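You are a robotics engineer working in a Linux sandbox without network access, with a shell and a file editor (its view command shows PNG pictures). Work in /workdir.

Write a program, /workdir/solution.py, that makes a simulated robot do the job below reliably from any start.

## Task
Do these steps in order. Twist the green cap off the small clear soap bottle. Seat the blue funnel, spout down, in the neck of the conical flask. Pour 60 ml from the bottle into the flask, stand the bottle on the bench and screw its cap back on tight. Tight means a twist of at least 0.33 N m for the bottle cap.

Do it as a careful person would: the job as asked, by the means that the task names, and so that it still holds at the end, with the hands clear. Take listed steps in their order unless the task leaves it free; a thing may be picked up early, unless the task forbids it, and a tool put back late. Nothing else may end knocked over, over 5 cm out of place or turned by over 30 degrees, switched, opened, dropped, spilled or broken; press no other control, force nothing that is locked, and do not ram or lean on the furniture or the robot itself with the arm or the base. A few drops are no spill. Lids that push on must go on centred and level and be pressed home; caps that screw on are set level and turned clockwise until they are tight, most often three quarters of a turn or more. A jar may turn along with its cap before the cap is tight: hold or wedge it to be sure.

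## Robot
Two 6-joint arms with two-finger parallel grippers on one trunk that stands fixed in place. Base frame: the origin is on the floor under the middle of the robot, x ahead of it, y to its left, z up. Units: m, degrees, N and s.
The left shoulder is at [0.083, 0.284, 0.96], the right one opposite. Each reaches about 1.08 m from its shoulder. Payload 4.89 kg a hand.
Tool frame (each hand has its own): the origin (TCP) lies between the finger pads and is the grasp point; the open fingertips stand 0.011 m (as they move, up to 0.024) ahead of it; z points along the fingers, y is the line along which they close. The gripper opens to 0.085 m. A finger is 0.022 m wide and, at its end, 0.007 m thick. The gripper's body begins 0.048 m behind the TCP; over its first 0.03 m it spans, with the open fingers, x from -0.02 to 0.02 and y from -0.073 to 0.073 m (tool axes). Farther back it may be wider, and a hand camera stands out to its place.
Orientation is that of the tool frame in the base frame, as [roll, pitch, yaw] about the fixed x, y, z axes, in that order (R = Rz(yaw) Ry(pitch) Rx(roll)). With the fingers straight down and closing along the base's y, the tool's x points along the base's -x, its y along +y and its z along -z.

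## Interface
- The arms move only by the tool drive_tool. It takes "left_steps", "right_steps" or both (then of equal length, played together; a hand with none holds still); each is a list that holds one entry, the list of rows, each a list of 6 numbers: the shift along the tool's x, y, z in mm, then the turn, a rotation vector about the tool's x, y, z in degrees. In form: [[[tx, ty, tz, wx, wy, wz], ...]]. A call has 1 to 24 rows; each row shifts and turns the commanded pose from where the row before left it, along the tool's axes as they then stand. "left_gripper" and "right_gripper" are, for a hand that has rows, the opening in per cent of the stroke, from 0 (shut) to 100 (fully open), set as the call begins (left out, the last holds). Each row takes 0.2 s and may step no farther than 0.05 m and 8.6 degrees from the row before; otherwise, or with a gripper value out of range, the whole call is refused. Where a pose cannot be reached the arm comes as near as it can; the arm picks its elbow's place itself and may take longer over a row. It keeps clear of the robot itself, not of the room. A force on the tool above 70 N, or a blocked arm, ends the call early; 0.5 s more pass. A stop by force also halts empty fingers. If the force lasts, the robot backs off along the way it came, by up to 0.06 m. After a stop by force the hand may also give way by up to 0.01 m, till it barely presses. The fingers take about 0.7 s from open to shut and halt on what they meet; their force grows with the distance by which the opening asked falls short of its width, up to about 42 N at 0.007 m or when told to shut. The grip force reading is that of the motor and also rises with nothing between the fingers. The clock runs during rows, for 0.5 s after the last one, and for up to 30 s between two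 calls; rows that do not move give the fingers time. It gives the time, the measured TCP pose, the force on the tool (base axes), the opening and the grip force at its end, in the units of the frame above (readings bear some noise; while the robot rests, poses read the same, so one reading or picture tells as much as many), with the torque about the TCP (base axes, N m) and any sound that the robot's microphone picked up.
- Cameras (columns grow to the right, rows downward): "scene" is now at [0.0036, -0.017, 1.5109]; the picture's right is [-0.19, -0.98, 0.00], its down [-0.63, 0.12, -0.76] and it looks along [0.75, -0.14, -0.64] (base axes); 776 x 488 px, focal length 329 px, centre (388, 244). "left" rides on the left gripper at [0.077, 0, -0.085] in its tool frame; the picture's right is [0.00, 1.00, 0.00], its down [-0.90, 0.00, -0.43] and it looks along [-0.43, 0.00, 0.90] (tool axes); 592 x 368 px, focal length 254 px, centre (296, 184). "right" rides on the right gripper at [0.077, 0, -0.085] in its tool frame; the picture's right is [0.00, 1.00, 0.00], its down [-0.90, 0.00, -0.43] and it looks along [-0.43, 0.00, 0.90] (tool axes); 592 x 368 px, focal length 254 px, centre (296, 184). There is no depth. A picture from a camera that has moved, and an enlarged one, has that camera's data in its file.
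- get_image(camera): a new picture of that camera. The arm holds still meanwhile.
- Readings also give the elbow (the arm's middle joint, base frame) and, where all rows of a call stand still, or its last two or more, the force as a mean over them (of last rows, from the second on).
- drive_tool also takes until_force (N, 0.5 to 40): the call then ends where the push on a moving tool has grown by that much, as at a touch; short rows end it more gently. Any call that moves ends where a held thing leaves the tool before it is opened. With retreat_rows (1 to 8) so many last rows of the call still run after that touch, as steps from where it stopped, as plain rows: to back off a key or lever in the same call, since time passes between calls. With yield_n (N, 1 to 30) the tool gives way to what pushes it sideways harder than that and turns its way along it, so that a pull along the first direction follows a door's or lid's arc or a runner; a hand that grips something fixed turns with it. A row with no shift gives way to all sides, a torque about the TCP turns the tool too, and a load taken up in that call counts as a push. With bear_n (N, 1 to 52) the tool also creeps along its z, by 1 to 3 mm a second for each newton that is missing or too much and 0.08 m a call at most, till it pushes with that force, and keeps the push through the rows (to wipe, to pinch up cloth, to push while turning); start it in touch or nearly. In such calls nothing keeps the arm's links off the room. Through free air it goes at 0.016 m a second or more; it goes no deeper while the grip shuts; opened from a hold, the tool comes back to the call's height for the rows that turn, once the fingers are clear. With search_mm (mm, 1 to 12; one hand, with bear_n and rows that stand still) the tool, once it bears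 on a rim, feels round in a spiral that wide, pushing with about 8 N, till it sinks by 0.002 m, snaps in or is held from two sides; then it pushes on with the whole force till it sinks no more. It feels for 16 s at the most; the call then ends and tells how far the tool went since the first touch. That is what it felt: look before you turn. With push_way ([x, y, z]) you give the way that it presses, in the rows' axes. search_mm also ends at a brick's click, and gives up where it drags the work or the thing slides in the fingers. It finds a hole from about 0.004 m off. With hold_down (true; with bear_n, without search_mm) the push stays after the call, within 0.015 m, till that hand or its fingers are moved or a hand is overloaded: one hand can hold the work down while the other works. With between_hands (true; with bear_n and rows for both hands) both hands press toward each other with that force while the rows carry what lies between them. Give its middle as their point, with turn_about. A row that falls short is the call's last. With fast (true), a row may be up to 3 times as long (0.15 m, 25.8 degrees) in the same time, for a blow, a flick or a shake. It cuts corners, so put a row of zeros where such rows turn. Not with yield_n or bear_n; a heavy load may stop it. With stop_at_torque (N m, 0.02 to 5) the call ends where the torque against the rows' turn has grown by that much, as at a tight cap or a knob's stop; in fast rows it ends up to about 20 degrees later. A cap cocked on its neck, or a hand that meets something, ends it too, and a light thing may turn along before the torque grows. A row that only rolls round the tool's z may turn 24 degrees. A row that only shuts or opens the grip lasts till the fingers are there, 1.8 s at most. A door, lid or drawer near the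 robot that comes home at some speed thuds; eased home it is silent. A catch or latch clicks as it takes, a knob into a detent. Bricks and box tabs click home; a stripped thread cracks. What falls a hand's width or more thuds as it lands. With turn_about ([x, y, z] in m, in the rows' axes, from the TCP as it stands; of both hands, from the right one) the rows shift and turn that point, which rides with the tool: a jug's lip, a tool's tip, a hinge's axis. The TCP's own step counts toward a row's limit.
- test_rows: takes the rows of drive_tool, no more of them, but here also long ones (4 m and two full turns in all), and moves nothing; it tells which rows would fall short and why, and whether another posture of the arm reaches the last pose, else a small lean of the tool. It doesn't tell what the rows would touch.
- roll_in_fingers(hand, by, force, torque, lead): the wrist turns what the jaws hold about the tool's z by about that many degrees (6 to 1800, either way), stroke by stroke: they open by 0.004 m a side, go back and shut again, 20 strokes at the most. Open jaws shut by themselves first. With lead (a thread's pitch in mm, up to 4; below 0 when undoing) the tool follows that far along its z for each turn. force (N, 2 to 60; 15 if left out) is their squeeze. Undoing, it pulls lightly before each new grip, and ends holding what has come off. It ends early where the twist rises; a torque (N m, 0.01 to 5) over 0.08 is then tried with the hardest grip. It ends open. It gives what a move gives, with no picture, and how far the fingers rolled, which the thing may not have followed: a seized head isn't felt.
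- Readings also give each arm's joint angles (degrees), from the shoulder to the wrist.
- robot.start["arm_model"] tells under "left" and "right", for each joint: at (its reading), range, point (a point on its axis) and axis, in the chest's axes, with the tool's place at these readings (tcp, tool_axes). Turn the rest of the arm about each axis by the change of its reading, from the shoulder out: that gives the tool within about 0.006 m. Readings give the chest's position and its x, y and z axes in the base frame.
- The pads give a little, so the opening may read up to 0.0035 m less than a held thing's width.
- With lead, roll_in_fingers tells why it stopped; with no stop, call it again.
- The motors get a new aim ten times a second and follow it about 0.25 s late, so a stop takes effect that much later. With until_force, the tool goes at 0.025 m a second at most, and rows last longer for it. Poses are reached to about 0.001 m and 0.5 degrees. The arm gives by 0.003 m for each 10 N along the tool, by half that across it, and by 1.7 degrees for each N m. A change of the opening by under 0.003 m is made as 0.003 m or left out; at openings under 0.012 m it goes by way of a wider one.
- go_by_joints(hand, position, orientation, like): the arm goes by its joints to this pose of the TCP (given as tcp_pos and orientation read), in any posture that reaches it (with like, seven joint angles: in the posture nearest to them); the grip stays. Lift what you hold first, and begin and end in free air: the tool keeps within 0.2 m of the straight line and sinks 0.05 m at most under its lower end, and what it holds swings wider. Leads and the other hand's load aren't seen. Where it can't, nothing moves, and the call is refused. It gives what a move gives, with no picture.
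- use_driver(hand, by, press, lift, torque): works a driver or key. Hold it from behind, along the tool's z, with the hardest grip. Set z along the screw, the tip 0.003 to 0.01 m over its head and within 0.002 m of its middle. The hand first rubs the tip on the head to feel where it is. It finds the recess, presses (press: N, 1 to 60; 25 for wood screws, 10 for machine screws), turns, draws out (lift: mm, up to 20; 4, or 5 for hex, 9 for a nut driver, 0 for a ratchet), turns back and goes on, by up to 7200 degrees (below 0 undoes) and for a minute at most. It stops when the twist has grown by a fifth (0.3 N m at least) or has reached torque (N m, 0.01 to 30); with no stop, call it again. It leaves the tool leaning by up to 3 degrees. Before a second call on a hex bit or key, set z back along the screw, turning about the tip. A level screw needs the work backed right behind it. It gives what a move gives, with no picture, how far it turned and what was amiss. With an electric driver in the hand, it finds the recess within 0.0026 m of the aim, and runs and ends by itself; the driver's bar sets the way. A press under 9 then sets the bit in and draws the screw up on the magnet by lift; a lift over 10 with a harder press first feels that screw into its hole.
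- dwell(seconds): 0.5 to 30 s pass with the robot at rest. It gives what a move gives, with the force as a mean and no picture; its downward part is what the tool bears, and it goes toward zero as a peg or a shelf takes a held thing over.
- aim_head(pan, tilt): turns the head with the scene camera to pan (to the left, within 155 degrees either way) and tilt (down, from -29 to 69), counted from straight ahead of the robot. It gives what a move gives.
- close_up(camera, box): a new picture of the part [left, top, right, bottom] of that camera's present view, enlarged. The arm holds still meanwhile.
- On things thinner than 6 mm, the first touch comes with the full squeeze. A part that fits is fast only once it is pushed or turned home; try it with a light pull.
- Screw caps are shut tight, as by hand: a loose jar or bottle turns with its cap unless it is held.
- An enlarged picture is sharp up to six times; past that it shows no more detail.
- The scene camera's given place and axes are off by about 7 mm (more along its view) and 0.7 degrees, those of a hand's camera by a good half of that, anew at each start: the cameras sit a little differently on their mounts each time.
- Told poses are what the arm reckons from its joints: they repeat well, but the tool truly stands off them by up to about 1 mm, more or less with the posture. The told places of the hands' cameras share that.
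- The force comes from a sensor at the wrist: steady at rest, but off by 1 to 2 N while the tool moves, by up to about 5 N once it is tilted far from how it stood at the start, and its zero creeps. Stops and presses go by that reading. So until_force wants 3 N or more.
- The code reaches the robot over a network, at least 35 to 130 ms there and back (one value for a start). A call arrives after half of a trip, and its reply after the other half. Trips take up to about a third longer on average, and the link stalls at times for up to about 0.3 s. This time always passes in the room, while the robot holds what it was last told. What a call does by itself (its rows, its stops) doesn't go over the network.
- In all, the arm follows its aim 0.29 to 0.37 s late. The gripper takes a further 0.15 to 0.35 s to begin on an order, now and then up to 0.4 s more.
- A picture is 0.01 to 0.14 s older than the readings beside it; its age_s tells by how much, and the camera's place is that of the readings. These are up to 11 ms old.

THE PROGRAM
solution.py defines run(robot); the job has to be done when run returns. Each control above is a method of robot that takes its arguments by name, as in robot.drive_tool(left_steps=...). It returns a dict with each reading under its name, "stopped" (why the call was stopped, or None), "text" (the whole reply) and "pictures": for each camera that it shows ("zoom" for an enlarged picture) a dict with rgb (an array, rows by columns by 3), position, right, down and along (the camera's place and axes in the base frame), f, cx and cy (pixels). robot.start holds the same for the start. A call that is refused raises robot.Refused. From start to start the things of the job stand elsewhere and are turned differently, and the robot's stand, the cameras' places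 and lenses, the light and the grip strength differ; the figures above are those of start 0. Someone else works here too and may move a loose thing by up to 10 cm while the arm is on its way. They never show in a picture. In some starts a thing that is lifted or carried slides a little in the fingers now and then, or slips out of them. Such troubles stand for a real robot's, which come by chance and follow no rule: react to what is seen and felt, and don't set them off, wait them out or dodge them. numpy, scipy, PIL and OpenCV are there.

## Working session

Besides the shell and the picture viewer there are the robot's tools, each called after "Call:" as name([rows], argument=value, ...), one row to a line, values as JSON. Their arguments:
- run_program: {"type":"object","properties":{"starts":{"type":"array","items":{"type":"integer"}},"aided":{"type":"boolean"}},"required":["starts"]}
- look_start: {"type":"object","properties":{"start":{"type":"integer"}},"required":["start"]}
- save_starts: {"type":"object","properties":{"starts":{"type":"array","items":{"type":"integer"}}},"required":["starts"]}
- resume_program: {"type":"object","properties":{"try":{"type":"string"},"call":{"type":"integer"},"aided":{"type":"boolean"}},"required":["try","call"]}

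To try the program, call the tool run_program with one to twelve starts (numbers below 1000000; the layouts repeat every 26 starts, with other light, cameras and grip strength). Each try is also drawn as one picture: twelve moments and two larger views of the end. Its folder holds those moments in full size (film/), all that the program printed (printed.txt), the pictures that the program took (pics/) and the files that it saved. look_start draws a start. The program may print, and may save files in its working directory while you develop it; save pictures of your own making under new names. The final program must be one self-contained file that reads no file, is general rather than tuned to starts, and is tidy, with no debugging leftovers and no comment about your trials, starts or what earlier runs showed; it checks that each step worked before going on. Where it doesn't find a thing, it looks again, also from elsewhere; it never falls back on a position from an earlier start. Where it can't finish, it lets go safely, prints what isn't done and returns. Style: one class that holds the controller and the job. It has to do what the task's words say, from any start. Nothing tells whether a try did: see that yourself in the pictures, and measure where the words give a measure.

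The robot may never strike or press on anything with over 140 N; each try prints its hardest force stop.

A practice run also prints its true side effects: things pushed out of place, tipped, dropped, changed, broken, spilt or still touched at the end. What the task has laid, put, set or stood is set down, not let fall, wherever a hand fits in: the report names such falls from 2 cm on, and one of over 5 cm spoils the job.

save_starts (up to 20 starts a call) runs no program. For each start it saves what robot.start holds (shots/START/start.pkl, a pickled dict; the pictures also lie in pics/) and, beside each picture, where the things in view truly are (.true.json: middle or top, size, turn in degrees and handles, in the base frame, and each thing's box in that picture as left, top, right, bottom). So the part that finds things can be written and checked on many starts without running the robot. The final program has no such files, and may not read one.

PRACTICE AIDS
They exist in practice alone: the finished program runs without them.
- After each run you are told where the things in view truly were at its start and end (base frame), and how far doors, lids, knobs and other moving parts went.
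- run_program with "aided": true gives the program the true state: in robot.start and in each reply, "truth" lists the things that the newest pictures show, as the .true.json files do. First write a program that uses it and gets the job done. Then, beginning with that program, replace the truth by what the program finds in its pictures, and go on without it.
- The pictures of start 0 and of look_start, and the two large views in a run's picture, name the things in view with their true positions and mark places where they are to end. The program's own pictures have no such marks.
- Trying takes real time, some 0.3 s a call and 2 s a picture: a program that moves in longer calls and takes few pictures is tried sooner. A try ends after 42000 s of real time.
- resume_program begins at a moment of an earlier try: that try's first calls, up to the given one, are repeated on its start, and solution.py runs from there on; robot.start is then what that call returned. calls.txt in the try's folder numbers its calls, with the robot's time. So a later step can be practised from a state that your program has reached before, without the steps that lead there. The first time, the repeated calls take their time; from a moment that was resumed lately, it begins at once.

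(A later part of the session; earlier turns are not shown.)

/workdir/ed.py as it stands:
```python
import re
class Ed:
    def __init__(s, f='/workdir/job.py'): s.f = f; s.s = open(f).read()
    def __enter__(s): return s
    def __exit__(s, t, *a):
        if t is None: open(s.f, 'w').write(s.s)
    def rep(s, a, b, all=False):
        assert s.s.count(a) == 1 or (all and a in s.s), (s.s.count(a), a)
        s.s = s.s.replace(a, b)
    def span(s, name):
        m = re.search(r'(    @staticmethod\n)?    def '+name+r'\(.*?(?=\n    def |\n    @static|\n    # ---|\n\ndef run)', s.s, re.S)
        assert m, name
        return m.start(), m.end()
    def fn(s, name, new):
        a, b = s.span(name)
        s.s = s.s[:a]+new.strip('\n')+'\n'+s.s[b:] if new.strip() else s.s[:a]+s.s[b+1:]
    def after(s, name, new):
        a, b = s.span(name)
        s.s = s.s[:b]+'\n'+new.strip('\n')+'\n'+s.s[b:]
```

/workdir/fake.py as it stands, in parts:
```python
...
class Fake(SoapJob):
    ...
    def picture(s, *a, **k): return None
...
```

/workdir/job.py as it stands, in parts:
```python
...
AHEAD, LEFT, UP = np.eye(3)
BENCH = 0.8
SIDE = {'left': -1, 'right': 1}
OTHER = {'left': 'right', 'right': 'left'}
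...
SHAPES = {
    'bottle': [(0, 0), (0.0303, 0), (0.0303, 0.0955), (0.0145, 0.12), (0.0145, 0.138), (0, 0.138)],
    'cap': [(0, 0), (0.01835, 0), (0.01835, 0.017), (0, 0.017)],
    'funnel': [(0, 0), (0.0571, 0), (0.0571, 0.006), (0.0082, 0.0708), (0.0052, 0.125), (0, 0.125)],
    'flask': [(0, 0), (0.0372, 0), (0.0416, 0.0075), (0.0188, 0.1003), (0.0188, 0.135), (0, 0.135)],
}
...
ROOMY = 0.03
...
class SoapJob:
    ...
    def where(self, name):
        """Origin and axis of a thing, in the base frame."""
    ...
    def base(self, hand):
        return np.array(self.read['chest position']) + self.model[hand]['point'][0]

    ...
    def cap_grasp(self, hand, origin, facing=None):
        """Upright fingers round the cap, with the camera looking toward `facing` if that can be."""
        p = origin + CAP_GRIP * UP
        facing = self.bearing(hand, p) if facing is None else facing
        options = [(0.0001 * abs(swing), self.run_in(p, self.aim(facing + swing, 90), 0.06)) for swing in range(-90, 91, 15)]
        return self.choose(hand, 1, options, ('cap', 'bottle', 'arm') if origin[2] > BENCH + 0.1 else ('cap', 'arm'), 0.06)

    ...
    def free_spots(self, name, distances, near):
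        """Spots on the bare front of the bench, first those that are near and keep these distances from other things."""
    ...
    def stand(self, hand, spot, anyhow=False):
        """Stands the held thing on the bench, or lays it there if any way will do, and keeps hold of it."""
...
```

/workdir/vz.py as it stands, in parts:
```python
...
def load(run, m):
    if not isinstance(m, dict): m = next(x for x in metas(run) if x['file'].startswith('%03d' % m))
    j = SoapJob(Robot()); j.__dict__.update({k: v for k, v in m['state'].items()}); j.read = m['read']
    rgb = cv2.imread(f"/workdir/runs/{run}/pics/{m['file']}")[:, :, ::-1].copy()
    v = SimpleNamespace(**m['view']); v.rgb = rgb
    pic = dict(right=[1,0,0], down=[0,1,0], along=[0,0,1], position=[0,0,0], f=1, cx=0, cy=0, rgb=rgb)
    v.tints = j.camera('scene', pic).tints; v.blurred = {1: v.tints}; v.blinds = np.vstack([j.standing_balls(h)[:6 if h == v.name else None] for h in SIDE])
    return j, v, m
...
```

```bash
cd /workdir; cp job.py tmp/job_020.py; cat > t.py <<'E'
from ed import Ed
with Ed() as e:
    e.fn('cap_spot', '''
    def cap_spot(self, hand):
        """A free spot for the cap that this hand reaches from above."""
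        near = self.where('bottle')[0] - 0.1 * SIDE[hand] * LEFT
        spots = self.free_spots('cap', {'bottle': 0.16, 'flask': 0.17, 'funnel': 0.15}, near)
        for reach, merit in ((0.83, ROOMY - 0.01), (0.88, 0.012)):
            for spot in spots:
                if norm((spot - self.base(hand))[:2]) < reach and self.cap_grasp(hand, spot)[0] > merit:
                    return spot
        raise RuntimeError('no free place for the cap')
''')
    e.rep('''                    spots = self.free_spots(load.name, dict.fromkeys(SHAPES, 0.15), np.array([0.75, -0.15 * SIDE[hand], BENCH]))
                    self.stand(hand, spots[0], anyhow=True)
''', '''                    # The funnel may have to be laid on its side, and then it rolls.
                    back = self.edge + (0.2 if load.name == 'funnel' else 0.08)
                    spots = self.free_spots(load.name, dict.fromkeys(SHAPES, 0.15), np.array([back, -0.3 * SIDE[hand], BENCH]))
                    self.stand(hand, spots[spots[:, 0] > back - 0.03][0], anyhow=True)
''')
    e.rep("        self.picture(OTHER[capper])\n", "")
E
python t.py; python fake.py uncap,seat_funnel,pour,stand_bottle,recap "[6,9]" "range(3)"; grep -c DOSE runs/019*/log.txt; grep -h "STOCK\|DOSE" runs/019_start1/log.txt
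```

```text
bad 0
runs/019_start1/log.txt:7
runs/019_start15/log.txt:0
runs/019_start2/log.txt:7
runs/019_start3/log.txt:6
141    # STOCK 0 content 250
143    # DOSE 76.8 8
149    # STOCK 0 content 196.3
151    # DOSE 80.4 8
157    # STOCK 0 content 164.8
159    # DOSE 84.0 8
165    # STOCK 0 content 133.0
167    # DOSE 87.6 8
173    # STOCK 0 content 101.5
174    # DOSE 91.7 8
180    # STOCK 37.4 content 72.3
182    # DOSE 94.1 8
188    # STOCK 55.4 content 54.0
189    # DOSE 94.7 3
197    # STOCK 60.6 content 50.0
```

Call:
run_program(starts=[0,4,5,6,7,8,9,11,15,17,19,24], aided=true)

```text
start 0: the program ran to its end; ended at 466 s after 310 calls; force stops 0; side effects: none; picture: runs/020_start0/film.png
truly, at the start (base frame, m): soap bottle middle [0.81, 0.132, 0.869], turned -144.0 degrees; funnel middle [0.818, -0.089, 0.862], turned 64.0 degrees; conical flask middle [1.003, 0.271, 0.867], turned 77.0 degrees
truly, at the end (base frame, m): soap bottle middle [0.821, -0.025, 0.869], turned -103.0 degrees; funnel middle [1.011, 0.267, 0.937], turned -23.0 degrees; conical flask middle [1.002, 0.272, 0.867], turned 77.0 degrees
truly, parts that move: heat press tester power switch turns from -7 (shut) to 7 (open) degrees: -7 at the start, -7 to -7 on the way, -7 at the end; heat press tester heat dial turns from 0 (shut) to 160 (open) degrees: 0 at the start, 0 to 0 on the way, 0 at the end; heat press tester start button slides from 0 (shut) to 4 (open) mm: -0 at the start, -0 to -0 on the way, -0 at the end
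Trying to find the things: the flask was not found.
Trying to pour 60 ml: the bottle slipped out of the left hand.
Done; the flask holds 60 ml.

start 4: the program ran to its end; ended at 390 s after 230 calls; force stops 0; side effects: none; picture: runs/020_start4/film.png
truly, at the start (base frame, m): soap bottle middle [0.76, 0.123, 0.869], turned -160.0 degrees; funnel middle [0.742, -0.268, 0.862], turned -19.0 degrees; conical flask middle [1.0, 0.042, 0.867], turned 110.0 degrees; bottle cap middle [0.76, 0.123, 0.932], turned -160.0 degrees
truly, at the end (base frame, m): soap bottle middle [0.76, 0.119, 0.869], turned -169.0 degrees; funnel middle [1.007, 0.049, 0.937], turned 39.0 degrees; conical flask middle [1.0, 0.042, 0.867], turned 110.0 degrees; bottle cap middle [0.76, 0.119, 0.932], turned 105.0 degrees; heat press tester power switch middle [0.895, 0.51, 0.97], turned to -7.0 degrees (shut -7.0, open 7.0)
truly, parts that move: heat press tester power switch turns from -7 (shut) to 7 (open) degrees: -7 at the start, -7 to -7 on the way, -7 at the end; heat press tester start button slides from 0 (shut) to 4 (open) mm: -0 at the start, -0 to -0 on the way, -0 at the end; heat press tester heat dial turns from 0 (shut) to 160 (open) degrees: 0 at the start, 0 to 0 on the way, 0 at the end
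Done; the flask holds 61 ml.

start 5: the program ran to its end; ended at 388 s after 242 calls; force stops 0; side effects: none; picture: runs/020_start5/film.png
truly, at the start (base frame, m): soap bottle middle [1.061, 0.199, 0.869], turned -123.0 degrees; funnel middle [1.006, -0.265, 0.862], turned 66.0 degrees; conical flask middle [0.998, 0.051, 0.867], turned 37.0 degrees
truly, at the end (base frame, m): soap bottle middle [0.775, 0.049, 0.869], turned -157.0 degrees; funnel middle [1.004, 0.044, 0.937], turned -52.0 degrees; conical flask middle [0.998, 0.051, 0.867], turned 37.0 degrees
truly, parts that move: heat press tester heat dial turns from 0 (shut) to 160 (open) degrees: 0 at the start, 0 to 0 on the way, 0 at the end; heat press tester power switch turns from -7 (shut) to 7 (open) degrees: -7 at the start, -7 to -7 on the way, -7 at the end; rub tester specimen clamp turns from 0 (shut) to 100 (open) degrees: -0 at the start, -0 to -0 on the way, -0 at the end
Done; the flask holds 59 ml.

start 6: the program ran to its end; ended at 392 s after 249 calls; force stops 0; side effects: none; picture: runs/020_start6/film.png
truly, at the start (base frame, m): soap bottle middle [0.917, 0.231, 0.869], turned -10.0 degrees; funnel middle [0.701, 0.065, 0.862], turned 118.0 degrees; conical flask middle [0.857, 0.088, 0.867], turned 144.0 degrees
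truly, at the end (base frame, m): soap bottle middle [0.812, -0.1, 0.869], turned -36.0 degrees; funnel middle [0.86, 0.079, 0.937], turned -75.0 degrees; conical flask middle [0.857, 0.088, 0.867], turned 144.0 degrees; heat press tester power switch middle [0.895, 0.51, 0.97], turned to -7.0 degrees (shut -7.0, open 7.0)
truly, parts that move: heat press tester power switch turns from -7 (shut) to 7 (open) degrees: -7 at the start, -7 to -7 on the way, -7 at the end; heat press tester start button slides from 0 (shut) to 4 (open) mm: -0 at the start, -0 to -0 on the way, -0 at the end; heat press tester heat dial turns from 0 (shut) to 160 (open) degrees: 0 at the start, 0 to 0 on the way, 0 at the end; heat press tester hot plate lid turns from 0 (shut) to 100 (open) degrees: -0 at the start, -0 to -0 on the way, -0 at the end; heat press tester hot plate slides from 0 (shut) to 8 (open) mm: -0 at the start, -0 to -0 on the way, -0 at the end
Done; the flask holds 61 ml.

start 7: the program ran to its end; ended at 373 s after 240 calls; force stops 0; side effects: none; picture: runs/020_start7/film.png
truly, at the start (base frame, m): soap bottle middle [0.704, 0.261, 0.869], turned -19.0 degrees; funnel middle [0.91, -0.283, 0.862], turned -76.0 degrees; conical flask middle [0.743, 0.023, 0.867], turned 115.0 degrees; bottle cap middle [0.704, 0.261, 0.932], turned -19.0 degrees
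truly, at the end (base frame, m): soap bottle middle [0.694, 0.265, 0.869], turned -25.0 degrees; funnel middle [0.744, 0.033, 0.936], turned 85.0 degrees; conical flask middle [0.743, 0.023, 0.867], turned 115.0 degrees; bottle cap middle [0.694, 0.265, 0.932], turned -115.0 degrees; heat press tester power switch middle [0.895, 0.51, 0.97], turned to -7.0 degrees (shut -7.0, open 7.0)
truly, parts that move: heat press tester power switch turns from -7 (shut) to 7 (open) degrees: -7 at the start, -7 to -7 on the way, -7 at the end; heat press tester start button slides from 0 (shut) to 4 (open) mm: -0 at the start, -0 to -0 on the way, -0 at the end; heat press tester heat dial turns from 0 (shut) to 160 (open) degrees: 0 at the start, 0 to 0 on the way, 0 at the end; heat press tester hot plate lid turns from 0 (shut) to 100 (open) degrees: -0 at the start, -0 to -0 on the way, -0 at the end; heat press tester hot plate slides from 0 (shut) to 8 (open) mm: -0 at the start, -0 to -0 on the way, -0 at the end; rub tester specimen clamp turns from 0 (shut) to 100 (open) degrees: -0 at the start, -0 to -0 on the way, -0 at the end
Done; the flask holds 59 ml.

start 8: the program ran to its end; ended at 611 s after 521 calls; force stops 0; side effects: none; picture: runs/020_start8/film.png
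truly, at the start (base frame, m): soap bottle middle [0.849, 0.12, 0.869], turned -1.0 degrees; funnel middle [0.736, -0.238, 0.862], turned 39.0 degrees; conical flask middle [0.981, 0.158, 0.867], turned 1.0 degrees
truly, at the end (base frame, m): soap bottle middle [0.718, 0.298, 0.869], turned 96.0 degrees; funnel middle [0.992, 0.158, 0.936], turned 0.0 degrees; conical flask middle [0.982, 0.158, 0.867], turned 0.0 degrees; heat press tester power switch middle [0.895, 0.51, 0.97], turned to -7.0 degrees (shut -7.0, open 7.0)
truly, parts that move: heat press tester power switch turns from -7 (shut) to 7 (open) degrees: -7 at the start, -7 to -7 on the way, -7 at the end; heat press tester heat dial turns from 0 (shut) to 160 (open) degrees: 0 at the start, 0 to 0 on the way, 0 at the end; heat press tester hot plate lid turns from 0 (shut) to 100 (open) degrees: -0 at the start, -0 to -0 on the way, -0 at the end; heat press tester start button slides from 0 (shut) to 4 (open) mm: -0 at the start, -0 to -0 on the way, -0 at the end
Trying to twist the cap off: the cap slipped out of the right hand.
Trying to seat the funnel: the funnel slipped out of the right hand.
Trying to pour 60 ml: the flask was not found.
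Trying to pour 60 ml: the level in the flask was not made out.
Trying to pour 60 ml: the flask was not found.
Trying to pour 60 ml: the level in the flask was not made out.
Trying to pour 60 ml: the bottle slipped out of the left hand.
Trying to pour 60 ml: the flask was not found.
Trying to pour 60 ml: the flask was not found.
Not done: pour 60 ml; stand the bottle; screw the cap on; leave the funnel seated.

start 9: the program ran to its end; ended at 418 s after 374 calls; force stops 0; side effects: none; picture: runs/020_start9/film.png
truly, at the start (base frame, m): soap bottle middle [0.785, 0.29, 0.869], turned -21.0 degrees; funnel middle [0.827, 0.07, 0.862], turned -36.0 degrees; conical flask middle [0.991, 0.107, 0.867], turned -107.0 degrees; bottle cap middle [0.785, 0.29, 0.932], turned -21.0 degrees
truly, at the end (base frame, m): soap bottle middle [0.79, 0.311, 0.869], turned -13.0 degrees; funnel middle [0.993, 0.117, 0.937], turned 79.0 degrees; conical flask middle [0.991, 0.107, 0.867], turned -107.0 degrees; bottle cap middle [0.733, 0.38, 0.809], turned 91.0 degrees
truly, parts that move: heat press tester power switch turns from -7 (shut) to 7 (open) degrees: -7 at the start, -7 to -7 on the way, -7 at the end; heat press tester start button slides from 0 (shut) to 4 (open) mm: -0 at the start, -0 to -0 on the way, -0 at the end; heat press tester heat dial turns from 0 (shut) to 160 (open) degrees: 0 at the start, 0 to 0 on the way, 0 at the end; heat press tester hot plate lid turns from 0 (shut) to 100 (open) degrees: -0 at the start, -0 to -0 on the way, -0 at the end; heat press tester hot plate slides from 0 (shut) to 8 (open) mm: -0 at the start, -0 to -0 on the way, -0 at the end
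Trying to pour 60 ml: the bottle slipped out of the left hand.
Trying to pour 60 ml: no room to pour.
Trying to pour 60 ml: no room for the left hand at the bottle.
Trying to pour 60 ml: no room to pour.
Trying to pour 60 ml: the left hand did not get to the bottle.
Trying to pour 60 ml: no room to pour.
Trying to pour 60 ml: no room to pour.
Not done: pour 60 ml; stand the bottle; screw the cap on; leave the funnel seated.

start 11: the program ran to its end; ended at 383 s after 271 calls; force stops 0; side effects: none; picture: runs/020_start11/film.png
truly, at the start (base frame, m): soap bottle middle [1.006, 0.126, 0.869], turned -55.0 degrees; funnel middle [0.829, -0.186, 0.862], turned 162.0 degrees; conical flask middle [0.835, 0.217, 0.867], turned 84.0 degrees
truly, at the end (base frame, m): soap bottle middle [0.814, -0.001, 0.869], turned -101.0 degrees; funnel middle [0.855, 0.212, 0.936], turned -129.0 degrees; conical flask middle [0.861, 0.219, 0.867], turned 85.0 degrees
truly, parts that move: heat press tester power switch turns from -7 (shut) to 7 (open) degrees: -7 at the start, -7 to -7 on the way, -7 at the end; heat press tester heat dial turns from 0 (shut) to 160 (open) degrees: 0 at the start, 0 to 0 on the way, 0 at the end; heat press tester start button slides from 0 (shut) to 4 (open) mm: -0 at the start, -0 to -0 on the way, -0 at the end
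Trying to twist the cap off: the bottle slipped out of the left hand.
Done; the flask holds 60 ml.

start 15: the program ran to its end; ended at 418 s after 272 calls; force stops 0; side effects: none; picture: runs/020_start15/film.png
truly, at the start (base frame, m): soap bottle middle [1.039, 0.285, 0.869], turned -120.0 degrees; funnel middle [0.976, -0.145, 0.862], turned 2.0 degrees; conical flask middle [0.886, 0.252, 0.867], turned 127.0 degrees
truly, at the end (base frame, m): soap bottle middle [0.832, 0.058, 0.869], turned -129.0 degrees; funnel middle [0.895, 0.257, 0.937], turned 33.0 degrees; conical flask middle [0.886, 0.252, 0.867], turned 127.0 degrees
truly, parts that move: heat press tester power switch turns from -7 (shut) to 7 (open) degrees: -7 at the start, -7 to -7 on the way, -7 at the end; heat press tester heat dial turns from 0 (shut) to 160 (open) degrees: 0 at the start, 0 to 0 on the way, 0 at the end; heat press tester hot plate lid turns from 0 (shut) to 100 (open) degrees: -0 at the start, -0 to -0 on the way, -0 at the end; heat press tester hot plate slides from 0 (shut) to 8 (open) mm: -0 at the start, -0 to -0 on the way, -0 at the end; heat press tester start button slides from 0 (shut) to 4 (open) mm: -0 at the start, -0 to -0 on the way, -0 at the end
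Done; the flask holds 59 ml.

start 17: the program ran to its end; ended at 662 s after 517 calls; force stops 0; side effects: none; picture: runs/020_start17/film.png
truly, at the start (base frame, m): soap bottle middle [1.001, 0.174, 0.869], turned 21.0 degrees; funnel middle [0.731, -0.044, 0.862], turned 122.0 degrees; conical flask middle [0.776, 0.161, 0.867], turned -167.0 degrees
truly, at the end (base frame, m): soap bottle middle [0.712, -0.299, 0.869], turned -8.0 degrees; funnel middle [0.777, 0.151, 0.937], turned -85.0 degrees; conical flask middle [0.776, 0.161, 0.867], turned -167.0 degrees
truly, parts that move: heat press tester start button slides from 0 (shut) to 4 (open) mm: -0 at the start, -0 to -0 on the way, -0 at the end; heat press tester heat dial turns from 0 (shut) to 160 (open) degrees: 0 at the start, 0 to 0 on the way, 0 at the end; rub tester specimen clamp turns from 0 (shut) to 100 (open) degrees: -0 at the start, -0 to -0 on the way, -0 at the end; heat press tester power switch turns from -7 (shut) to 7 (open) degrees: -7 at the start, -7 to -7 on the way, -7 at the end
Trying to pour 60 ml: the flask was not found.
Trying to pour 60 ml: the left arm fell short.
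Trying to pour 60 ml: the flask was not found.
Trying to pour 60 ml: the level in the flask was not made out.
Trying to pour 60 ml: the level in the flask was not made out.
Trying to pour 60 ml: the flask was not found.
Trying to pour 60 ml: the flask was not found.
Not done: pour 60 ml; stand the bottle; screw the cap on; leave the funnel seated.

start 19: the program ran to its end; ended at 385 s after 246 calls; force stops 0; side effects: none; picture: runs/020_start19/film.png
truly, at the start (base frame, m): soap bottle middle [0.809, 0.101, 0.869], turned -82.0 degrees; funnel middle [0.835, -0.283, 0.862], turned -160.0 degrees; conical flask middle [0.778, -0.016, 0.867], turned -49.0 degrees
truly, at the end (base frame, m): soap bottle middle [0.817, 0.18, 0.869], turned -34.0 degrees; funnel middle [0.769, -0.018, 0.936], turned -170.0 degrees; conical flask middle [0.778, -0.016, 0.867], turned -50.0 degrees; bottle cap middle [0.817, 0.18, 0.932], turned -64.0 degrees
truly, parts that move: heat press tester power switch turns from -7 (shut) to 7 (open) degrees: -7 at the start, -7 to -7 on the way, -7 at the end; heat press tester heat dial turns from 0 (shut) to 160 (open) degrees: 0 at the start, 0 to 0 on the way, 0 at the end; heat press tester start button slides from 0 (shut) to 4 (open) mm: -0 at the start, -0 to -0 on the way, -0 at the end
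Done; the flask holds 60 ml.

start 24: the program ran to its end; ended at 81 s after 130 calls; force stops 0; side effects: none; picture: runs/020_start24/film.png
truly, at the start (base frame, m): soap bottle middle [0.88, 0.23, 0.869], turned 17.0 degrees; funnel middle [0.9, -0.166, 0.862], turned 164.0 degrees; conical flask middle [1.042, 0.129, 0.867], turned -60.0 degrees
truly, at the end (base frame, m): soap bottle middle [0.88, 0.23, 0.869], turned 17.0 degrees; funnel middle [0.9, -0.166, 0.862], turned 164.0 degrees; conical flask middle [1.042, 0.129, 0.867], turned -60.0 degrees; bottle cap middle [0.88, 0.23, 0.932], turned 17.0 degrees
Trying to find the things: the flask was not found.
Trying to find the things: the flask was not found.
Trying to find the things: the flask was not found.
Trying to find the things: the flask was not found.
Trying to find the things: the flask was not found.
Trying to find the things: the flask was not found.
Trying to find the things: the flask was not found.
Not done: find the things; twist the cap off; seat the funnel; pour 60 ml; stand the bottle; screw the cap on; leave the funnel seated.
```

```bash
cd /workdir; cat lg.py; cat vz.py; cat ev.py; grep -h "keys" runs/020_start4/log.txt; head -40 runs/020_start24/log.txt | cut -c1-220
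```

```text
import sys,re
# usage: lg.py run first last
run=sys.argv[1]; a=int(sys.argv[2]) if len(sys.argv)>2 else 0; b=int(sys.argv[3]) if len(sys.argv)>3 else 9999
last=''
for l in open(f'/workdir/runs/{run}/log.txt'):
    m=re.match(r'(\d+) ',l)
    if m: n=int(m[1])
    if not a<=n<=b: continue
    l=l.rstrip()
    if ' TRUTH ' in l:
        l,t=l.split(' TRUTH ')
        parts=t.split('; '); new=[p for p in parts if p not in last]; last=last+t if len(last)<600 else t
        if new: l+=' T: '+'; '.join(new)
    l=l.replace("'",'').replace('drive_tool ','').replace('_steps','').replace('_gripper','_g').replace(', ',',').replace('close_up {camera: ','cu ').replace('until_force','uf').replace('_zoom.png','')
    l=re.sub(r',box: \[.*?\]\}','',l)
    print(l[:330])
import sys, pickle, glob, os, warnings; warnings.simplefilter('ignore')
sys.path.insert(0, '/workdir')
from job import *
np.set_printoptions(suppress=True, precision=4, linewidth=200)
class Robot:
    class Refused(Exception): pass
    start = pickle.load(open('/workdir/shots/0/start.pkl', 'rb'))
def metas(run):
    out = []
    with open(f'/workdir/runs/{run}/meta.pkl', 'rb') as f:
        while True:
            try: out.append(pickle.load(f))
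            except EOFError: return out
def load(run, m):
    if not isinstance(m, dict): m = next(x for x in metas(run) if x['file'].startswith('%03d' % m))
    j = SoapJob(Robot()); j.__dict__.update({k: v for k, v in m['state'].items()}); j.read = m['read']
    rgb = cv2.imread(f"/workdir/runs/{run}/pics/{m['file']}")[:, :, ::-1].copy()
    v = SimpleNamespace(**m['view']); v.rgb = rgb
    pic = dict(right=[1,0,0], down=[0,1,0], along=[0,0,1], position=[0,0,0], f=1, cx=0, cy=0, rgb=rgb)
    v.tints = j.camera('scene', pic).tints; v.blurred = {1: v.tints}; v.blinds = np.vstack([j.standing_balls(h)[:6 if h == v.name else None] for h in SIDE])
    return j, v, m
def draw(v, *sets, scale=2, gain=1.0):
    im = v.rgb[:, :, ::-1].astype(np.float32)
    if gain != 1: im = np.clip((im-np.median(im))*gain+128, 0, 255)
    im = cv2.resize(im.astype(np.uint8), None, fx=scale, fy=scale, interpolation=cv2.INTER_CUBIC)
    for pts, col in zip(sets, [(0, 0, 255), (0, 255, 255), (0, 255, 0), (255, 0, 255), (255, 128, 0)]*3):
        for u in SoapJob.project(v, np.array(pts))*scale:
            if np.all(np.abs(u) < 1e4): cv2.circle(im, tuple(np.round((u-0.5)*16).astype(int)), 16, col, -1, cv2.LINE_AA, 4)
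    return im
def circle(j, o, a, h, r, n=48):
    x, y, z = j.frame(a, LEFT+0.3*AHEAD).T; t = np.linspace(0, 2*np.pi, n, endpoint=False)[:, None]
    return o+h*z+r*(np.cos(t)*x+np.sin(t)*y)
def grid(ims, cols, out='/workdir/tmp/m.png', W=None):
    W = W or ims[0].shape[1]; ims = [cv2.resize(i, (W, int(W*0.625)), interpolation=cv2.INTER_AREA) for i in ims]
    while len(ims) % cols: ims.append(np.zeros_like(ims[0]))
    cv2.imwrite(out, np.vstack([np.hstack(ims[i:i+cols]) for i in range(0, len(ims), cols)]))
def side(j,v,o,a,z0,z1,half,res,gain=3):
    x,y,z=j.frame(a,v.eye-o).T
    A=np.arange(-half,half,res); Z=np.arange(z1,z0,-res)
    P=o+A[None,:,None]*y+Z[:,None,None]*z
    uv=(j.project(v,P)-0.5).astype(np.float32)
    im=cv2.remap(v.rgb[:,:,::-1].copy(),uv[...,0],uv[...,1],cv2.INTER_CUBIC).astype(np.float32)
    im=np.clip((im-np.median(im))*gain+128,0,255).astype(np.uint8)
    for k in range(int(-half*200),int(half*200)+1):
        c=int(round((k/200+half)/res)); cv2.line(im,(c,0),(c,8),(0,0,255)); cv2.putText(im,str(k*5),(c-8,20),0,0.35,(0,0,255))
    for k in range(0,30):
        r=int(round((z1-k/200)/res)); cv2.line(im,(0,r),(8,r),(0,0,255)); cv2.putText(im,str(k*5),(10,r+3),0,0.35,(0,0,255))
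    return im
"""Replays confirm on logged pictures: ev.py name run..."""
from vz import *
name=sys.argv[1]
rows=[]
for run in sys.argv[2:]:
  log=open(f'runs/{run}/log.txt').read().split('\n')
  ms=metas(run); last=None
  for i,m in enumerate(ms):
    if 'confirm' not in m['caller'] or not any(l.startswith(f"{m['n']}    # confirm") and f' {name} ' in l for l in log): continue
    if last is not None and norm(last-m['view']['eye'])<0.003: continue
    last=m['view']['eye']
    j,v,m=load(run,m)
    if 'survey' in m['caller']+[''] and v.name=='scene' or (v.name=='scene' and not m['state']['mount']['scene'][0].any()): continue
    key={'bottle':'soap bottle','flask':'conical flask','cap':'soap bottle' if j.capped else 'bottle cap','funnel':'funnel'}[name]
    T=m['truth'][key]; t=np.array(T['centre'][:2])
    if name=='funnel': t=t-0.01*j.level(T['yaw'])[:2]
    j.close_up=lambda *a: v; j.hidden=lambda *a: False; got=[]; j.note=lambda *w: got.append(w)
    o=j.standing(name,t)[0]
    s=j.confirm(v.name,name,np.r_[t,0]+np.array([0.002,-0.002,0]),0.009)
    e=(got[0][3][:2]-t); u=j.unit((o-v.eye)[:2]); el=90-j.angle(v.eye-o,UP)
    mah=np.sqrt(e@np.linalg.solve(s.doubt,e)) if s else np.nan
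    rows.append((got[0][4],mah,e@u*1000))
    if os.environ.get('V') or got[0][4]<0.7 or mah>2: print(run,m['file'][:3],v.name,f'd={norm(v.eye-o):.2f} el={el:.0f} along {e@u*1000:.1f} across {np.cross(np.r_[u,0],np.r_[e,0])[2]*1000:.1f} share {got[0][4]} mah {mah:.1f}',got[0][5:] )
r=np.array(rows); print(name,len(r),'share q',np.percentile(r[:,0],[5,25,50]),'mah q',np.nanpercentile(r[:,1],[50,90,100]).round(1),'along mean',r[r[:,0]>0.5,2].mean().round(1),'rms',np.sqrt((r[r[:,0]>0.5,2]**2).mean()).round(1))
35    # keys {'stopped': 'it has come off its thread and is still held', 'clock': 73.4, 'fingers rolled': -331.0, 'strokes': 4, 'truth': [{'name': 'soap bottle', 'centre': [0.76, 0.123, 0.869], 'size': [0.062, 0.061, 0.138], 'yaw': -160.0, 'tilt': 0, 'foot_top_z': [0.8, 0.938]}, {'name': 'funnel', 'centre': [0.742, -0.268, 0.862], 'size': [0.135, 0.115, 0.125], 'yaw': -19.0, 'tilt': 0, 'foot_top_z': [0.8, 0.925]}, {'name': 'conical flask', 'centre': [1.0, 0.042, 0.867], 'size': [0.084, 0.084, 0.135], 'yaw': 110.0, 'tilt': 0, 'foot_top_z': [0.8, 0.935]}, {'name': 'bottle cap', 'centre': [0.761, 0.122, 0.94], 'size': [0.038, 0.037, 0.018], 'yaw': 178.0, 'tilt': 1, 'foot_top_z': [0.931, 0.949]}, {'name': 'heat press tester power switch', 'centre': [0.895, 0.51, 0.97], 'handles': [[0.895, 0.499, 0.972]], 'moves': 'turns', 'axis': [-1.0, 0.0, 0.0], 'pivot': [0.895, 0.51, 0.969], 'now': -7.0, 'shut_open': [-7.0, 7.0]}, {'name': 'heat press tester start button', 'centre': [0.985, 0.47, 0.971], 'handles': [[0.985, 0.47, 0.974]], 'moves': 'slides', 'axis': [0.0, 0.0, -1.0], 'now': -0.0, 'shut_open': [0.0, 0.004]}], 'pictures': {}}
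217    # keys {'stopped': 'the twist at the wrist rose to the torque asked for', 'clock': 375.5, 'fingers rolled': 258.0, 'strokes': 4, 'truth': [{'name': 'soap bottle', 'centre': [0.76, 0.119, 0.869], 'size': [0.062, 0.061, 0.138], 'yaw': -168.0, 'tilt': 0, 'foot_top_z': [0.8, 0.938]}, {'name': 'funnel', 'centre': [1.007, 0.049, 0.937], 'size': [0.135, 0.115, 0.125], 'yaw': 39.0, 'tilt': 179, 'foot_top_z': [0.874, 1.0]}, {'name': 'conical flask', 'centre': [1.0, 0.042, 0.867], 'size': [0.084, 0.084, 0.135], 'yaw': 110.0, 'tilt': 0, 'foot_top_z': [0.8, 0.935]}, {'name': 'bottle cap', 'centre': [0.761, 0.119, 0.932], 'size': [0.038, 0.037, 0.018], 'yaw': 106.0, 'tilt': 0, 'foot_top_z': [0.923, 0.942]}, {'name': 'heat press tester power switch', 'centre': [0.895, 0.51, 0.97], 'handles': [[0.895, 0.499, 0.972]], 'moves': 'turns', 'axis': [-1.0, 0.0, 0.0], 'pivot': [0.895, 0.51, 0.969], 'now': -7.0, 'shut_open': [-7.0, 7.0]}], 'pictures': {}}
1 aim_head {'pan': 0, 'tilt': 38}
2 drive_tool {'left_steps': 10, 'left_gripper': 100} t=3.8 p=[0.5493, 0.36, 1.2005] F=[-0.5, -0.4, -3.2] T=[-0.14, -0.25, 0.07] w=0.0853/0.1 q=[119.1, 125.8, 50.7, -47.6]
3 drive_tool {'right_steps': 10, 'right_gripper': 100} t=6.5 p=[0.5498, -0.3597, 1.2006] F=[2.6, 2.3, 1.4] T=[-0.41, 0.34, -0.12] w=0.0853/0.0 q=[118.8, 125.2, 50.6, -48.0]
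4 dwell {'seconds': 0.5}
5 close_up {'camera': 'left', 'box': [136, 168, 456, 367]} -> 006_zoom.png TRUTH bottle [0.88, 0.23, 0.869] y17.0 t0; funnel [0.9, -0.166, 0.862] y164.0 t0; flask [1.042, 0.129, 0.867] y-60.0 t0; cap [0.88, 0.23, 0.932] 
6 close_up {'camera': 'right', 'box': [136, 168, 456, 367]} -> 007_zoom.png TRUTH bottle [0.88, 0.23, 0.869] y17.0 t0; funnel [0.9, -0.166, 0.862] y164.0 t0; flask [1.042, 0.129, 0.867] y-60.0 t0; cap [0.88, 0.23, 0.932]
7 get_image {'camera': 'scene'} -> 008_scene.png TRUTH bottle [0.88, 0.23, 0.869] y17.0 t0; funnel [0.9, -0.166, 0.862] y164.0 t0; flask [1.042, 0.129, 0.867] y-60.0 t0; cap [0.88, 0.23, 0.932] y17.0 t0
8 close_up {'camera': 'scene', 'box': [178, 108, 582, 362]} -> 009_zoom.png TRUTH bottle [0.88, 0.23, 0.869] y17.0 t0; funnel [0.9, -0.166, 0.862] y164.0 t0; flask [1.042, 0.129, 0.867] y-60.0 t0; cap [0.88, 0.23, 0.932]
9 close_up {'camera': 'scene', 'box': [383, 187, 512, 268]} -> 010_zoom.png TRUTH bottle [0.88, 0.23, 0.869] y17.0 t0; funnel [0.9, -0.166, 0.862] y164.0 t0; flask [1.042, 0.129, 0.867] y-60.0 t0; cap [0.88, 0.23, 0.932]
9    # confirm scene funnel [ 0.9119 -0.1682  0.8   ] 0.6 0.0004
10 close_up {'camera': 'right', 'box': [202, 55, 376, 163]} -> 011_zoom.png TRUTH bottle [0.88, 0.23, 0.869] y17.0 t0; funnel [0.9, -0.166, 0.862] y164.0 t0; flask [1.042, 0.129, 0.867] y-60.0 t0; cap [0.88, 0.23, 0.932]
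10    # confirm right funnel [ 0.9054 -0.1691  0.8   ] 0.77 -0.0014
11 close_up {'camera': 'scene', 'box': [178, 108, 582, 362]} -> 012_zoom.png TRUTH bottle [0.88, 0.23, 0.869] y17.0 t0; funnel [0.9, -0.166, 0.862] y164.0 t0; flask [1.042, 0.129, 0.867] y-60.0 t0; cap [0.88, 0.23, 0.932
12 close_up {'camera': 'scene', 'box': [233, 172, 362, 253]} -> 013_zoom.png TRUTH bottle [0.88, 0.23, 0.869] y17.0 t0; funnel [0.9, -0.166, 0.862] y164.0 t0; flask [1.042, 0.129, 0.867] y-60.0 t0; cap [0.88, 0.23, 0.932
12    # confirm scene cap [0.8843 0.235  0.9228] 1.0 0.0005
13 close_up {'camera': 'left', 'box': [274, 93, 372, 154]} -> 014_zoom.png TRUTH bottle [0.88, 0.23, 0.869] y17.0 t0; funnel [0.9, -0.166, 0.862] y164.0 t0; flask [1.042, 0.129, 0.867] y-60.0 t0; cap [0.88, 0.23, 0.932] 
13    # confirm left cap [0.8847 0.2292 0.9228] 1.0 0.0007
14 close_up {'camera': 'scene', 'box': [178, 108, 582, 362]} -> 015_zoom.png TRUTH bottle [0.88, 0.23, 0.869] y17.0 t0; funnel [0.9, -0.166, 0.862] y164.0 t0; flask [1.042, 0.129, 0.867] y-60.0 t0; cap [0.88, 0.23, 0.932
15 close_up {'camera': 'scene', 'box': [279, 159, 408, 240]} -> 016_zoom.png TRUTH bottle [0.88, 0.23, 0.869] y17.0 t0; funnel [0.9, -0.166, 0.862] y164.0 t0; flask [1.042, 0.129, 0.867] y-60.0 t0; cap [0.88, 0.23, 0.932
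15    # confirm scene flask [1.0496 0.1325 0.8   ] 0.48 0.0001
16 close_up {'camera': 'scene', 'box': [376, 195, 506, 277]} -> 017_zoom.png TRUTH bottle [0.88, 0.23, 0.869] y17.0 t0; funnel [0.9, -0.166, 0.862] y164.0 t0; flask [1.042, 0.129, 0.867] y-60.0 t0; cap [0.88, 0.23, 0.932
16    # confirm scene flask [ 0.8658 -0.1443  0.8   ] 0.23 0.0
17 close_up {'camera': 'scene', 'box': [388, 198, 517, 279]} -> 019_zoom.png TRUTH bottle [0.88, 0.23, 0.869] y17.0 t0; funnel [0.9, -0.166, 0.862] y164.0 t0; flask [1.042, 0.129, 0.867] y-60.0 t0; cap [0.88, 0.23, 0.932
17    # confirm scene flask [ 0.8564 -0.1741  0.8   ] 0.27 0.0
17    # TROUBLE survey RuntimeError('the flask was not found') ['survey:764']
17    # STATE fail_17 at call 17
18 dwell {'seconds': 1.5}
19 drive_tool {'left_steps': 2, 'left_gripper': 100} t=16.6 p=[0.5497, 0.3601, 1.2004] F=[-0.3, -0.4, -3.5] T=[-0.15, -0.26, 0.04] w=0.0853/0.1 q=[119.0, 125.7, 50.8, -47.5]
20 drive_tool {'right_steps': 2, 'right_gripper': 100} t=17.6 p=[0.5499, -0.3598, 1.2004] F=[2.1, 2.6, 1.0] T=[-0.41, 0.25, -0.18] w=0.0853/0.0 q=[118.8, 125.3, 50.7, -47.8]
20    # STATE recover_20 at call 20
21 aim_head {'pan': 0, 'tilt': 38}
22 drive_tool {'left_steps': 1, 'left_gripper': 100} t=19.5 p=[0.5497, 0.3601, 1.2004] F=[-0.4, -0.2, -3.4] T=[-0.15, -0.25, 0.03] w=0.0853/0.0 q=[119.0, 125.7, 50.8, -47.5]
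23 drive_tool {'right_steps': 1, 'right_gripper': 100} t=20.3 p=[0.5499, -0.3598, 1.2004] F=[2.4, 2.2, 1.1] T=[-0.4, 0.28, -0.14] w=0.0853/0.1 q=[118.8, 125.3, 50.7, -47.8]
24 dwell {'seconds': 0.5}
25 close_up {'camera': 'left', 'box': [136, 168, 456, 367]} -> 028_zoom.png TRUTH bottle [0.88, 0.23, 0.869] y17.0 t0; funnel [0.9, -0.166, 0.862] y164.0 t0; flask [1.042, 0.129, 0.867] y-60.0 t0; cap [0.88, 0.23, 0.932]
26 close_up {'camera': 'right', 'box': [136, 168, 456, 367]} -> 029_zoom.png TRUTH bottle [0.88, 0.23, 0.869] y17.0 t0; funnel [0.9, -0.166, 0.862] y164.0 t0; flask [1.042, 0.129, 0.867] y-60.0 t0; cap [0.88, 0.23, 0.932
27 get_image {'camera': 'scene'} -> 030_scene.png TRUTH bottle [0.88, 0.23, 0.869] y17.0 t0; funnel [0.9, -0.166, 0.862] y164.0 t0; flask [1.042, 0.129, 0.867] y-60.0 t0; cap [0.88, 0.23, 0.932] y17.0 t0
28 close_up {'camera': 'scene', 'box': [384, 188, 513, 269]} -> 031_zoom.png TRUTH bottle [0.88, 0.23, 0.869] y17.0 t0; funnel [0.9, -0.166, 0.862] y164.0 t0; flask [1.042, 0.129, 0.867] y-60.0 t0; cap [0.88, 0.23, 0.932
28    # confirm scene funnel [ 0.9118 -0.1682  0.8   ] 0.61 0.0004
29 close_up {'camera': 'right', 'box': [203, 54, 378, 163]} -> 032_zoom.png TRUTH bottle [0.88, 0.23, 0.869] y17.0 t0; funnel [0.9, -0.166, 0.862] y164.0 t0; flask [1.042, 0.129, 0.867] y-60.0 t0; cap [0.88, 0.23, 0.932]
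```

```bash
cd /workdir; grep -n "TROUBLE\|STOCK\|DOSE\|STATE" runs/020_start{8,9,17}/log.txt | cut -d: -f1,3- | sed 's/runs.020_//; s/.log.txt//' | cut -c1-260
```

```text
start8:18    # STATE survey_18 at call 18
start8:49    # TROUBLE uncap RuntimeError('the cap slipped out of the right hand') ['uncap:1195', 'leave_cap:1212', 'stand:1075', 'travel:381', 'follow:328', 'check_loads:345']
start8:49    # STATE fail_49 at call 49
start8:62    # STATE recover_62 at call 62
start8:62    # STATE uncap_62 at call 62
start8:73    # TROUBLE seat_funnel RuntimeError('the funnel slipped out of the right hand') ['seat_funnel:1346', 'pick_up_funnel:1340', 'hand_over:1288', 'travel:381', 'follow:328', 'check_loads:345']
start8:73    # STATE fail_73 at call 73
start8:85    # STATE recover_85 at call 85
start8:124    # STATE seat_funnel_124 at call 124
start8:172    # TROUBLE pour RuntimeError('the flask was not found') ['pour:1544', 'get_ready_to_pour:1513', 'locate:802']
start8:172    # STATE fail_172 at call 172
start8:192    # STATE recover_192 at call 192
start8:242    # TROUBLE pour RuntimeError('the level in the flask was not made out') ['pour:1554', 'take_stock:1520', 'gauge:1446']
start8:242    # STATE fail_242 at call 242
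start8:253    # STATE recover_253 at call 253
start8:300    # TROUBLE pour RuntimeError('the flask was not found') ['pour:1544', 'get_ready_to_pour:1513', 'locate:802']
start8:300    # STATE fail_300 at call 300
start8:311    # STATE recover_311 at call 311
start8:366    # TROUBLE pour RuntimeError('the level in the flask was not made out') ['pour:1554', 'take_stock:1520', 'gauge:1446']
start8:366    # STATE fail_366 at call 366
start8:377    # STATE recover_377 at call 377
start8:390    # TROUBLE pour RuntimeError('the bottle slipped out of the left hand') ['pour:1544', 'get_ready_to_pour:1511', 'travel:381', 'follow:328', 'check_loads:345']
start8:390    # STATE fail_390 at call 390
start8:399    # STATE recover_399 at call 399
start8:446    # TROUBLE pour RuntimeError('the flask was not found') ['pour:1544', 'get_ready_to_pour:1513', 'locate:802']
start8:446    # STATE fail_446 at call 446
start8:465    # STATE recover_465 at call 465
start8:511    # TROUBLE pour RuntimeError('the flask was not found') ['pour:1544', 'get_ready_to_pour:1513', 'locate:802']
start8:511    # STATE fail_511 at call 511
start9:19    # STATE survey_19 at call 19
start9:52    # STATE uncap_52 at call 52
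start9:106    # STATE seat_funnel_106 at call 106
start9:127    # TROUBLE pour RuntimeError('the bottle slipped out of the left hand') ['pour:1544', 'get_ready_to_pour:1511', 'travel:381', 'follow:328', 'check_loads:345']
start9:127    # STATE fail_127 at call 127
start9:137    # STATE recover_137 at call 137
start9:154    # TROUBLE pour RuntimeError('no room to pour') ['pour:1544', 'get_ready_to_pour:1509']
start9:154    # STATE fail_154 at call 154
start9:158    # STATE recover_158 at call 158
start9:208    # TROUBLE pour RuntimeError('no room for the left hand at the bottle') ['pour:1544', 'get_ready_to_pour:1504', 'hold_bottle:1146', 'reach_for:996']
start9:208    # STATE fail_208 at call 208
start9:212    # STATE recover_212 at call 212
start9:232    # TROUBLE pour RuntimeError('no room to pour') ['pour:1544', 'get_ready_to_pour:1509']
start9:232    # STATE fail_232 at call 232
start9:236    # STATE recover_236 at call 236
start9:332    # TROUBLE pour RuntimeError('the left hand did not get to the bottle') ['pour:1544', 'get_ready_to_pour:1504', 'hold_bottle:1146', 'reach_for:1014']
start9:332    # STATE fail_332 at call 332
start9:335    # STATE recover_335 at call 335
start9:352    # TROUBLE pour RuntimeError('no room to pour') ['pour:1544', 'get_ready_to_pour:1509']
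start9:352    # STATE fail_352 at call 352
start9:356    # STATE recover_356 at call 356
start9:372    # TROUBLE pour RuntimeError('no room to pour') ['pour:1544', 'get_ready_to_pour:1509']
start9:372    # STATE fail_372 at call 372
start17:19    # STATE survey_19 at call 19
start17:72    # STATE uncap_72 at call 72
start17:126    # STATE seat_funnel_126 at call 126
start17:174    # TROUBLE pour RuntimeError('the flask was not found') ['pour:1544', 'get_ready_to_pour:1513', 'locate:802']
start17:174    # STATE fail_174 at call 174
start17:187    # STATE recover_187 at call 187
start17:229    # TROUBLE pour RuntimeError('the left arm fell short') ['pour:1544', 'get_ready_to_pour:1513', 'locate:801', '<genexpr>:801', 'vantages:791', 'travel:381', 'follow:335']
start17:229    # STATE fail_229 at call 229
start17:243    # STATE recover_243 at call 243
start17:285    # TROUBLE pour RuntimeError('the flask was not found') ['pour:1544', 'get_ready_to_pour:1513', 'locate:802']
start17:285    # STATE fail_285 at call 285
start17:298    # STATE recover_298 at call 298
start17:333    # TROUBLE pour RuntimeError('the level in the flask was not made out') ['pour:1554', 'take_stock:1520', 'gauge:1446']
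start17:333    # STATE fail_333 at call 333
start17:347    # STATE recover_347 at call 347
start17:384    # TROUBLE pour RuntimeError('the level in the flask was not made out') ['pour:1554', 'take_stock:1520', 'gauge:1446']
start17:384    # STATE fail_384 at call 384
start17:398    # STATE recover_398 at call 398
start17:444    # TROUBLE pour RuntimeError('the flask was not found') ['pour:1544', 'get_ready_to_pour:1513', 'locate:802']
start17:444    # STATE fail_444 at call 444
start17:457    # STATE recover_457 at call 457
start17:505    # TROUBLE pour RuntimeError('the flask was not found') ['pour:1544', 'get_ready_to_pour:1513', 'locate:802']
start17:505    # STATE fail_505 at call 505
```

```bash
cd /workdir; python lg.py 020_start8 124 172 | grep -v "^[0-9]* cu \|get_image" | cut -c1-170; python lg.py 020_start17 126 174 | grep "confirm" | cut -c1-170
```

```text
124    # tab [0.9976 0.0698 0.    ] 1.9435239
124    # STATE seat_funnel_124 at call 124
125    # confirm left bottle [0.7595 0.0801 0.8   ] 0.86 0.0004
126    # confirm left flask [0.9838 0.1606 0.8   ] 0.73 0.0006
127 go_by_joints {hand: left} t=227.8 p=[0.5502,0.3597,1.2] F=[3.9,1.6,-0.2] T=[-0.06,0.18,-0.46] w=0.0852/0.0 q=[108.1,-21.7,-38.8,-19.0]
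128 {left: 11,left_g: 100} t=230.9 p=[0.7094,0.1356,0.9982] F=[2.0,3.4,-0.7] T=[-0.13,0.02,-0.64] w=0.0852/0.0 q=[98.3,21.5,-36.7,-10.1]
129    # confirm left flask [0.9785 0.1572 0.8   ] 0.79 0.0007
130    # confirm left cap [0.6947 0.0479 0.8   ] 0.86 0.0008
131    # confirm left bottle [0.7567 0.0787 0.8   ] 0.73 0.001
132 {left: 5} t=233.2 p=[0.709,0.1357,0.8511] F=[2.7,2.8,0.0] T=[-0.03,0.07,-0.66] w=0.0852/0.1 q=[103.1,40.8,-35.9,-9.5]
133    # confirm left bottle [0.7578 0.0787 0.8   ] 0.72 0.0007
134 {left: 15,uf: 4} t=237.2 p=[0.7547,0.0831,0.8424] F=[2.6,2.7,-1.3] T=[-0.2,-0.04,-0.65] w=0.0852/0.1 q=[92.9,37.4,-42.4,-7.6]
135    # confirm left bottle [0.7618 0.0741 0.8   ] 0.66 0.001
136 {left: 2} t=238.5 p=[0.7557,0.0813,0.8425] F=[3.0,2.6,-0.2] T=[-0.07,0.05,-0.68] w=0.0852/0.0 q=[92.6,37.4,-42.6,-7.5]
137 {left: 2,left_g: 0} t=240.9 p=[0.7555,0.0813,0.8425] F=[2.5,3.1,-0.4] T=[-0.05,0.01,-0.67] w=0.06/50.4 q=[92.6,37.4,-42.6,-7.6]
138    # confirm right flask [0.9857 0.1636 0.8   ] 0.62 -0.0008
139 {left: 14} t=244.7 p=[0.9274,0.0228,0.9875] F=[3.2,2.5,-1.6] T=[-0.04,0.2,-0.55] w=0.06/50.3 q=[52.2,8.1,-91.0,0.2]
140 {right: 14} t=248.3 p=[0.7607,-0.0404,0.9793] F=[0.2,1.4,0.5] T=[-0.23,0.08,-0.05] w=0.0848/0.1 q=[92.1,161.3,71.3,-22.9]
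141    # confirm left flask [0.9918 0.1676 0.8   ] 0.26 0.0003
142    # confirm right flask [0.9854 0.1601 0.8   ] 0.47 0.0003
144    # confirm left flask [1.0526 0.0416 0.8   ] 0.21 0.0001
145    # confirm left flask [1.0936 0.0719 0.8   ] 0.29 -0.0
146    # confirm left flask [1.0254 0.1662 0.8   ] 0.18 -0.0
147    # confirm left flask [1.0407 0.134  0.8   ] 0.21 -0.0001
149    # confirm right flask [0.9858 0.1604 0.8   ] 0.45 0.0002
150    # confirm right flask [1.0743 0.2408 0.8   ] 0.4 0.0003
151    # confirm right flask [1.0961 0.2606 0.8   ] 0.37 0.0003
152    # confirm right flask [1.0488 0.2177 0.8   ] 0.35 0.0006
154    # confirm scene flask [1.1257 0.015  0.8   ] 0.35 0.0
155    # confirm scene flask [ 0.9866 -0.003   0.8   ] 0.15 0.0
156 {right: 14} t=255.2 p=[0.5493,-0.3599,1.1998] F=[-0.5,1.4,0.5] T=[-0.18,-0.01,-0.14] w=0.0848/0.0 q=[119.0,125.2,50.5,-47.9]
157    # confirm left flask [0.9919 0.1673 0.8   ] 0.34 0.0003
158    # confirm right flask [0.9878 0.1625 0.8   ] 0.42 0.0001
160    # confirm left flask [1.0523 0.0413 0.8   ] 0.23 0.0001
161    # confirm left flask [1.0947 0.0713 0.8   ] 0.25 -0.0
162    # confirm left flask [1.0176 0.1651 0.8   ] 0.22 0.0
163    # confirm left flask [0.9844 0.1099 0.8   ] 0.18 0.0
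165    # confirm right flask [0.9878 0.1625 0.8   ] 0.43 0.0001
167    # confirm scene flask [1.1279 0.0147 0.8   ] 0.33 0.0
168 {right: 11} t=260.8 p=[0.6707,-0.0802,1.2004] F=[-0.5,2.0,0.0] T=[-0.2,-0.05,-0.2] w=0.0848/0.1 q=[93.4,149.9,103.0,12.3]
170    # confirm right flask [1.1623 0.0652 0.8   ] 0.25 0.0
171    # confirm right flask [1.1058 0.0667 0.8   ] 0.27 0.0001
172 {right: 11} t=264.5 p=[0.5507,-0.361,1.2005] F=[0.3,1.9,0.0] T=[-0.21,0.06,-0.14] w=0.0848/0.0 q=[118.8,125.4,50.6,-47.8]
172    # TROUBLE pour RuntimeError(the flask was not found) [pour:1544,get_ready_to_pour:1513,locate:802]
172    # STATE fail_172 at call 172
127    # confirm right bottle [ 0.8519 -0.2008  0.8   ] 0.83 0.0001
128    # confirm left flask [0.7776 0.1562 0.8   ] 0.52 0.0003
131    # confirm left cap [ 0.8461 -0.3676  0.8   ] 1.0 -0.0003
132    # confirm right bottle [ 0.853  -0.1994  0.8   ] 0.7 0.0012
134    # confirm right bottle [ 0.8532 -0.2001  0.8   ] 0.69 0.0004
136    # confirm right bottle [ 0.8521 -0.2002  0.8   ] 0.83 0.0001
140    # confirm left flask [0.7713 0.1629 0.8   ] 0.43 -0.0001
141    # confirm scene flask [0.7806 0.1607 0.8   ] 0.63 0.0003
145    # confirm right flask [0.7757 0.1622 0.8   ] 0.23 0.0001
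146    # confirm left flask [0.7747 0.1559 0.8   ] 0.33 -0.0002
148    # confirm right flask [0.7259 0.235  0.8   ] 0.43 0.0
149    # confirm right flask [0.8278 0.2822 0.8   ] 0.21 -0.0
150    # confirm right flask [0.7993 0.1533 0.8   ] 0.31 -0.0
151    # confirm right flask [0.7621 0.2966 0.8   ] 0.23 -0.0
153    # confirm left flask [0.8647 0.0385 0.8   ] 0.17 0.0
154    # confirm left flask [0.8912 0.0236 0.8   ] 0.15 -0.0001
157    # confirm right flask [0.7758 0.1621 0.8   ] 0.21 0.0001
158    # confirm left flask [0.7795 0.1529 0.8   ] 0.14 0.0
160    # confirm right flask [0.7297 0.2359 0.8   ] 0.41 -0.0
161    # confirm right flask [0.7982 0.1537 0.8   ] 0.33 -0.0001
162    # confirm right flask [0.8315 0.2828 0.8   ] 0.2 -0.0001
163    # confirm right flask [0.9423 0.1014 0.8   ] 0.3 -0.0001
165    # confirm left flask [0.733  0.1451 0.8   ] 0.2 -0.0
166    # confirm left flask [0.862  0.0211 0.8   ] 0.2 -0.0
170    # confirm left flask [0.9192 0.2101 0.8   ] 0.22 0.0
171    # confirm left flask [0.8863 0.2212 0.8   ] 0.17 0.0
172    # confirm left flask [0.8347 0.2082 0.8   ] 0.16 -0.0
173    # confirm left flask [0.9603 0.1574 0.8   ] 0.16 0.0
```

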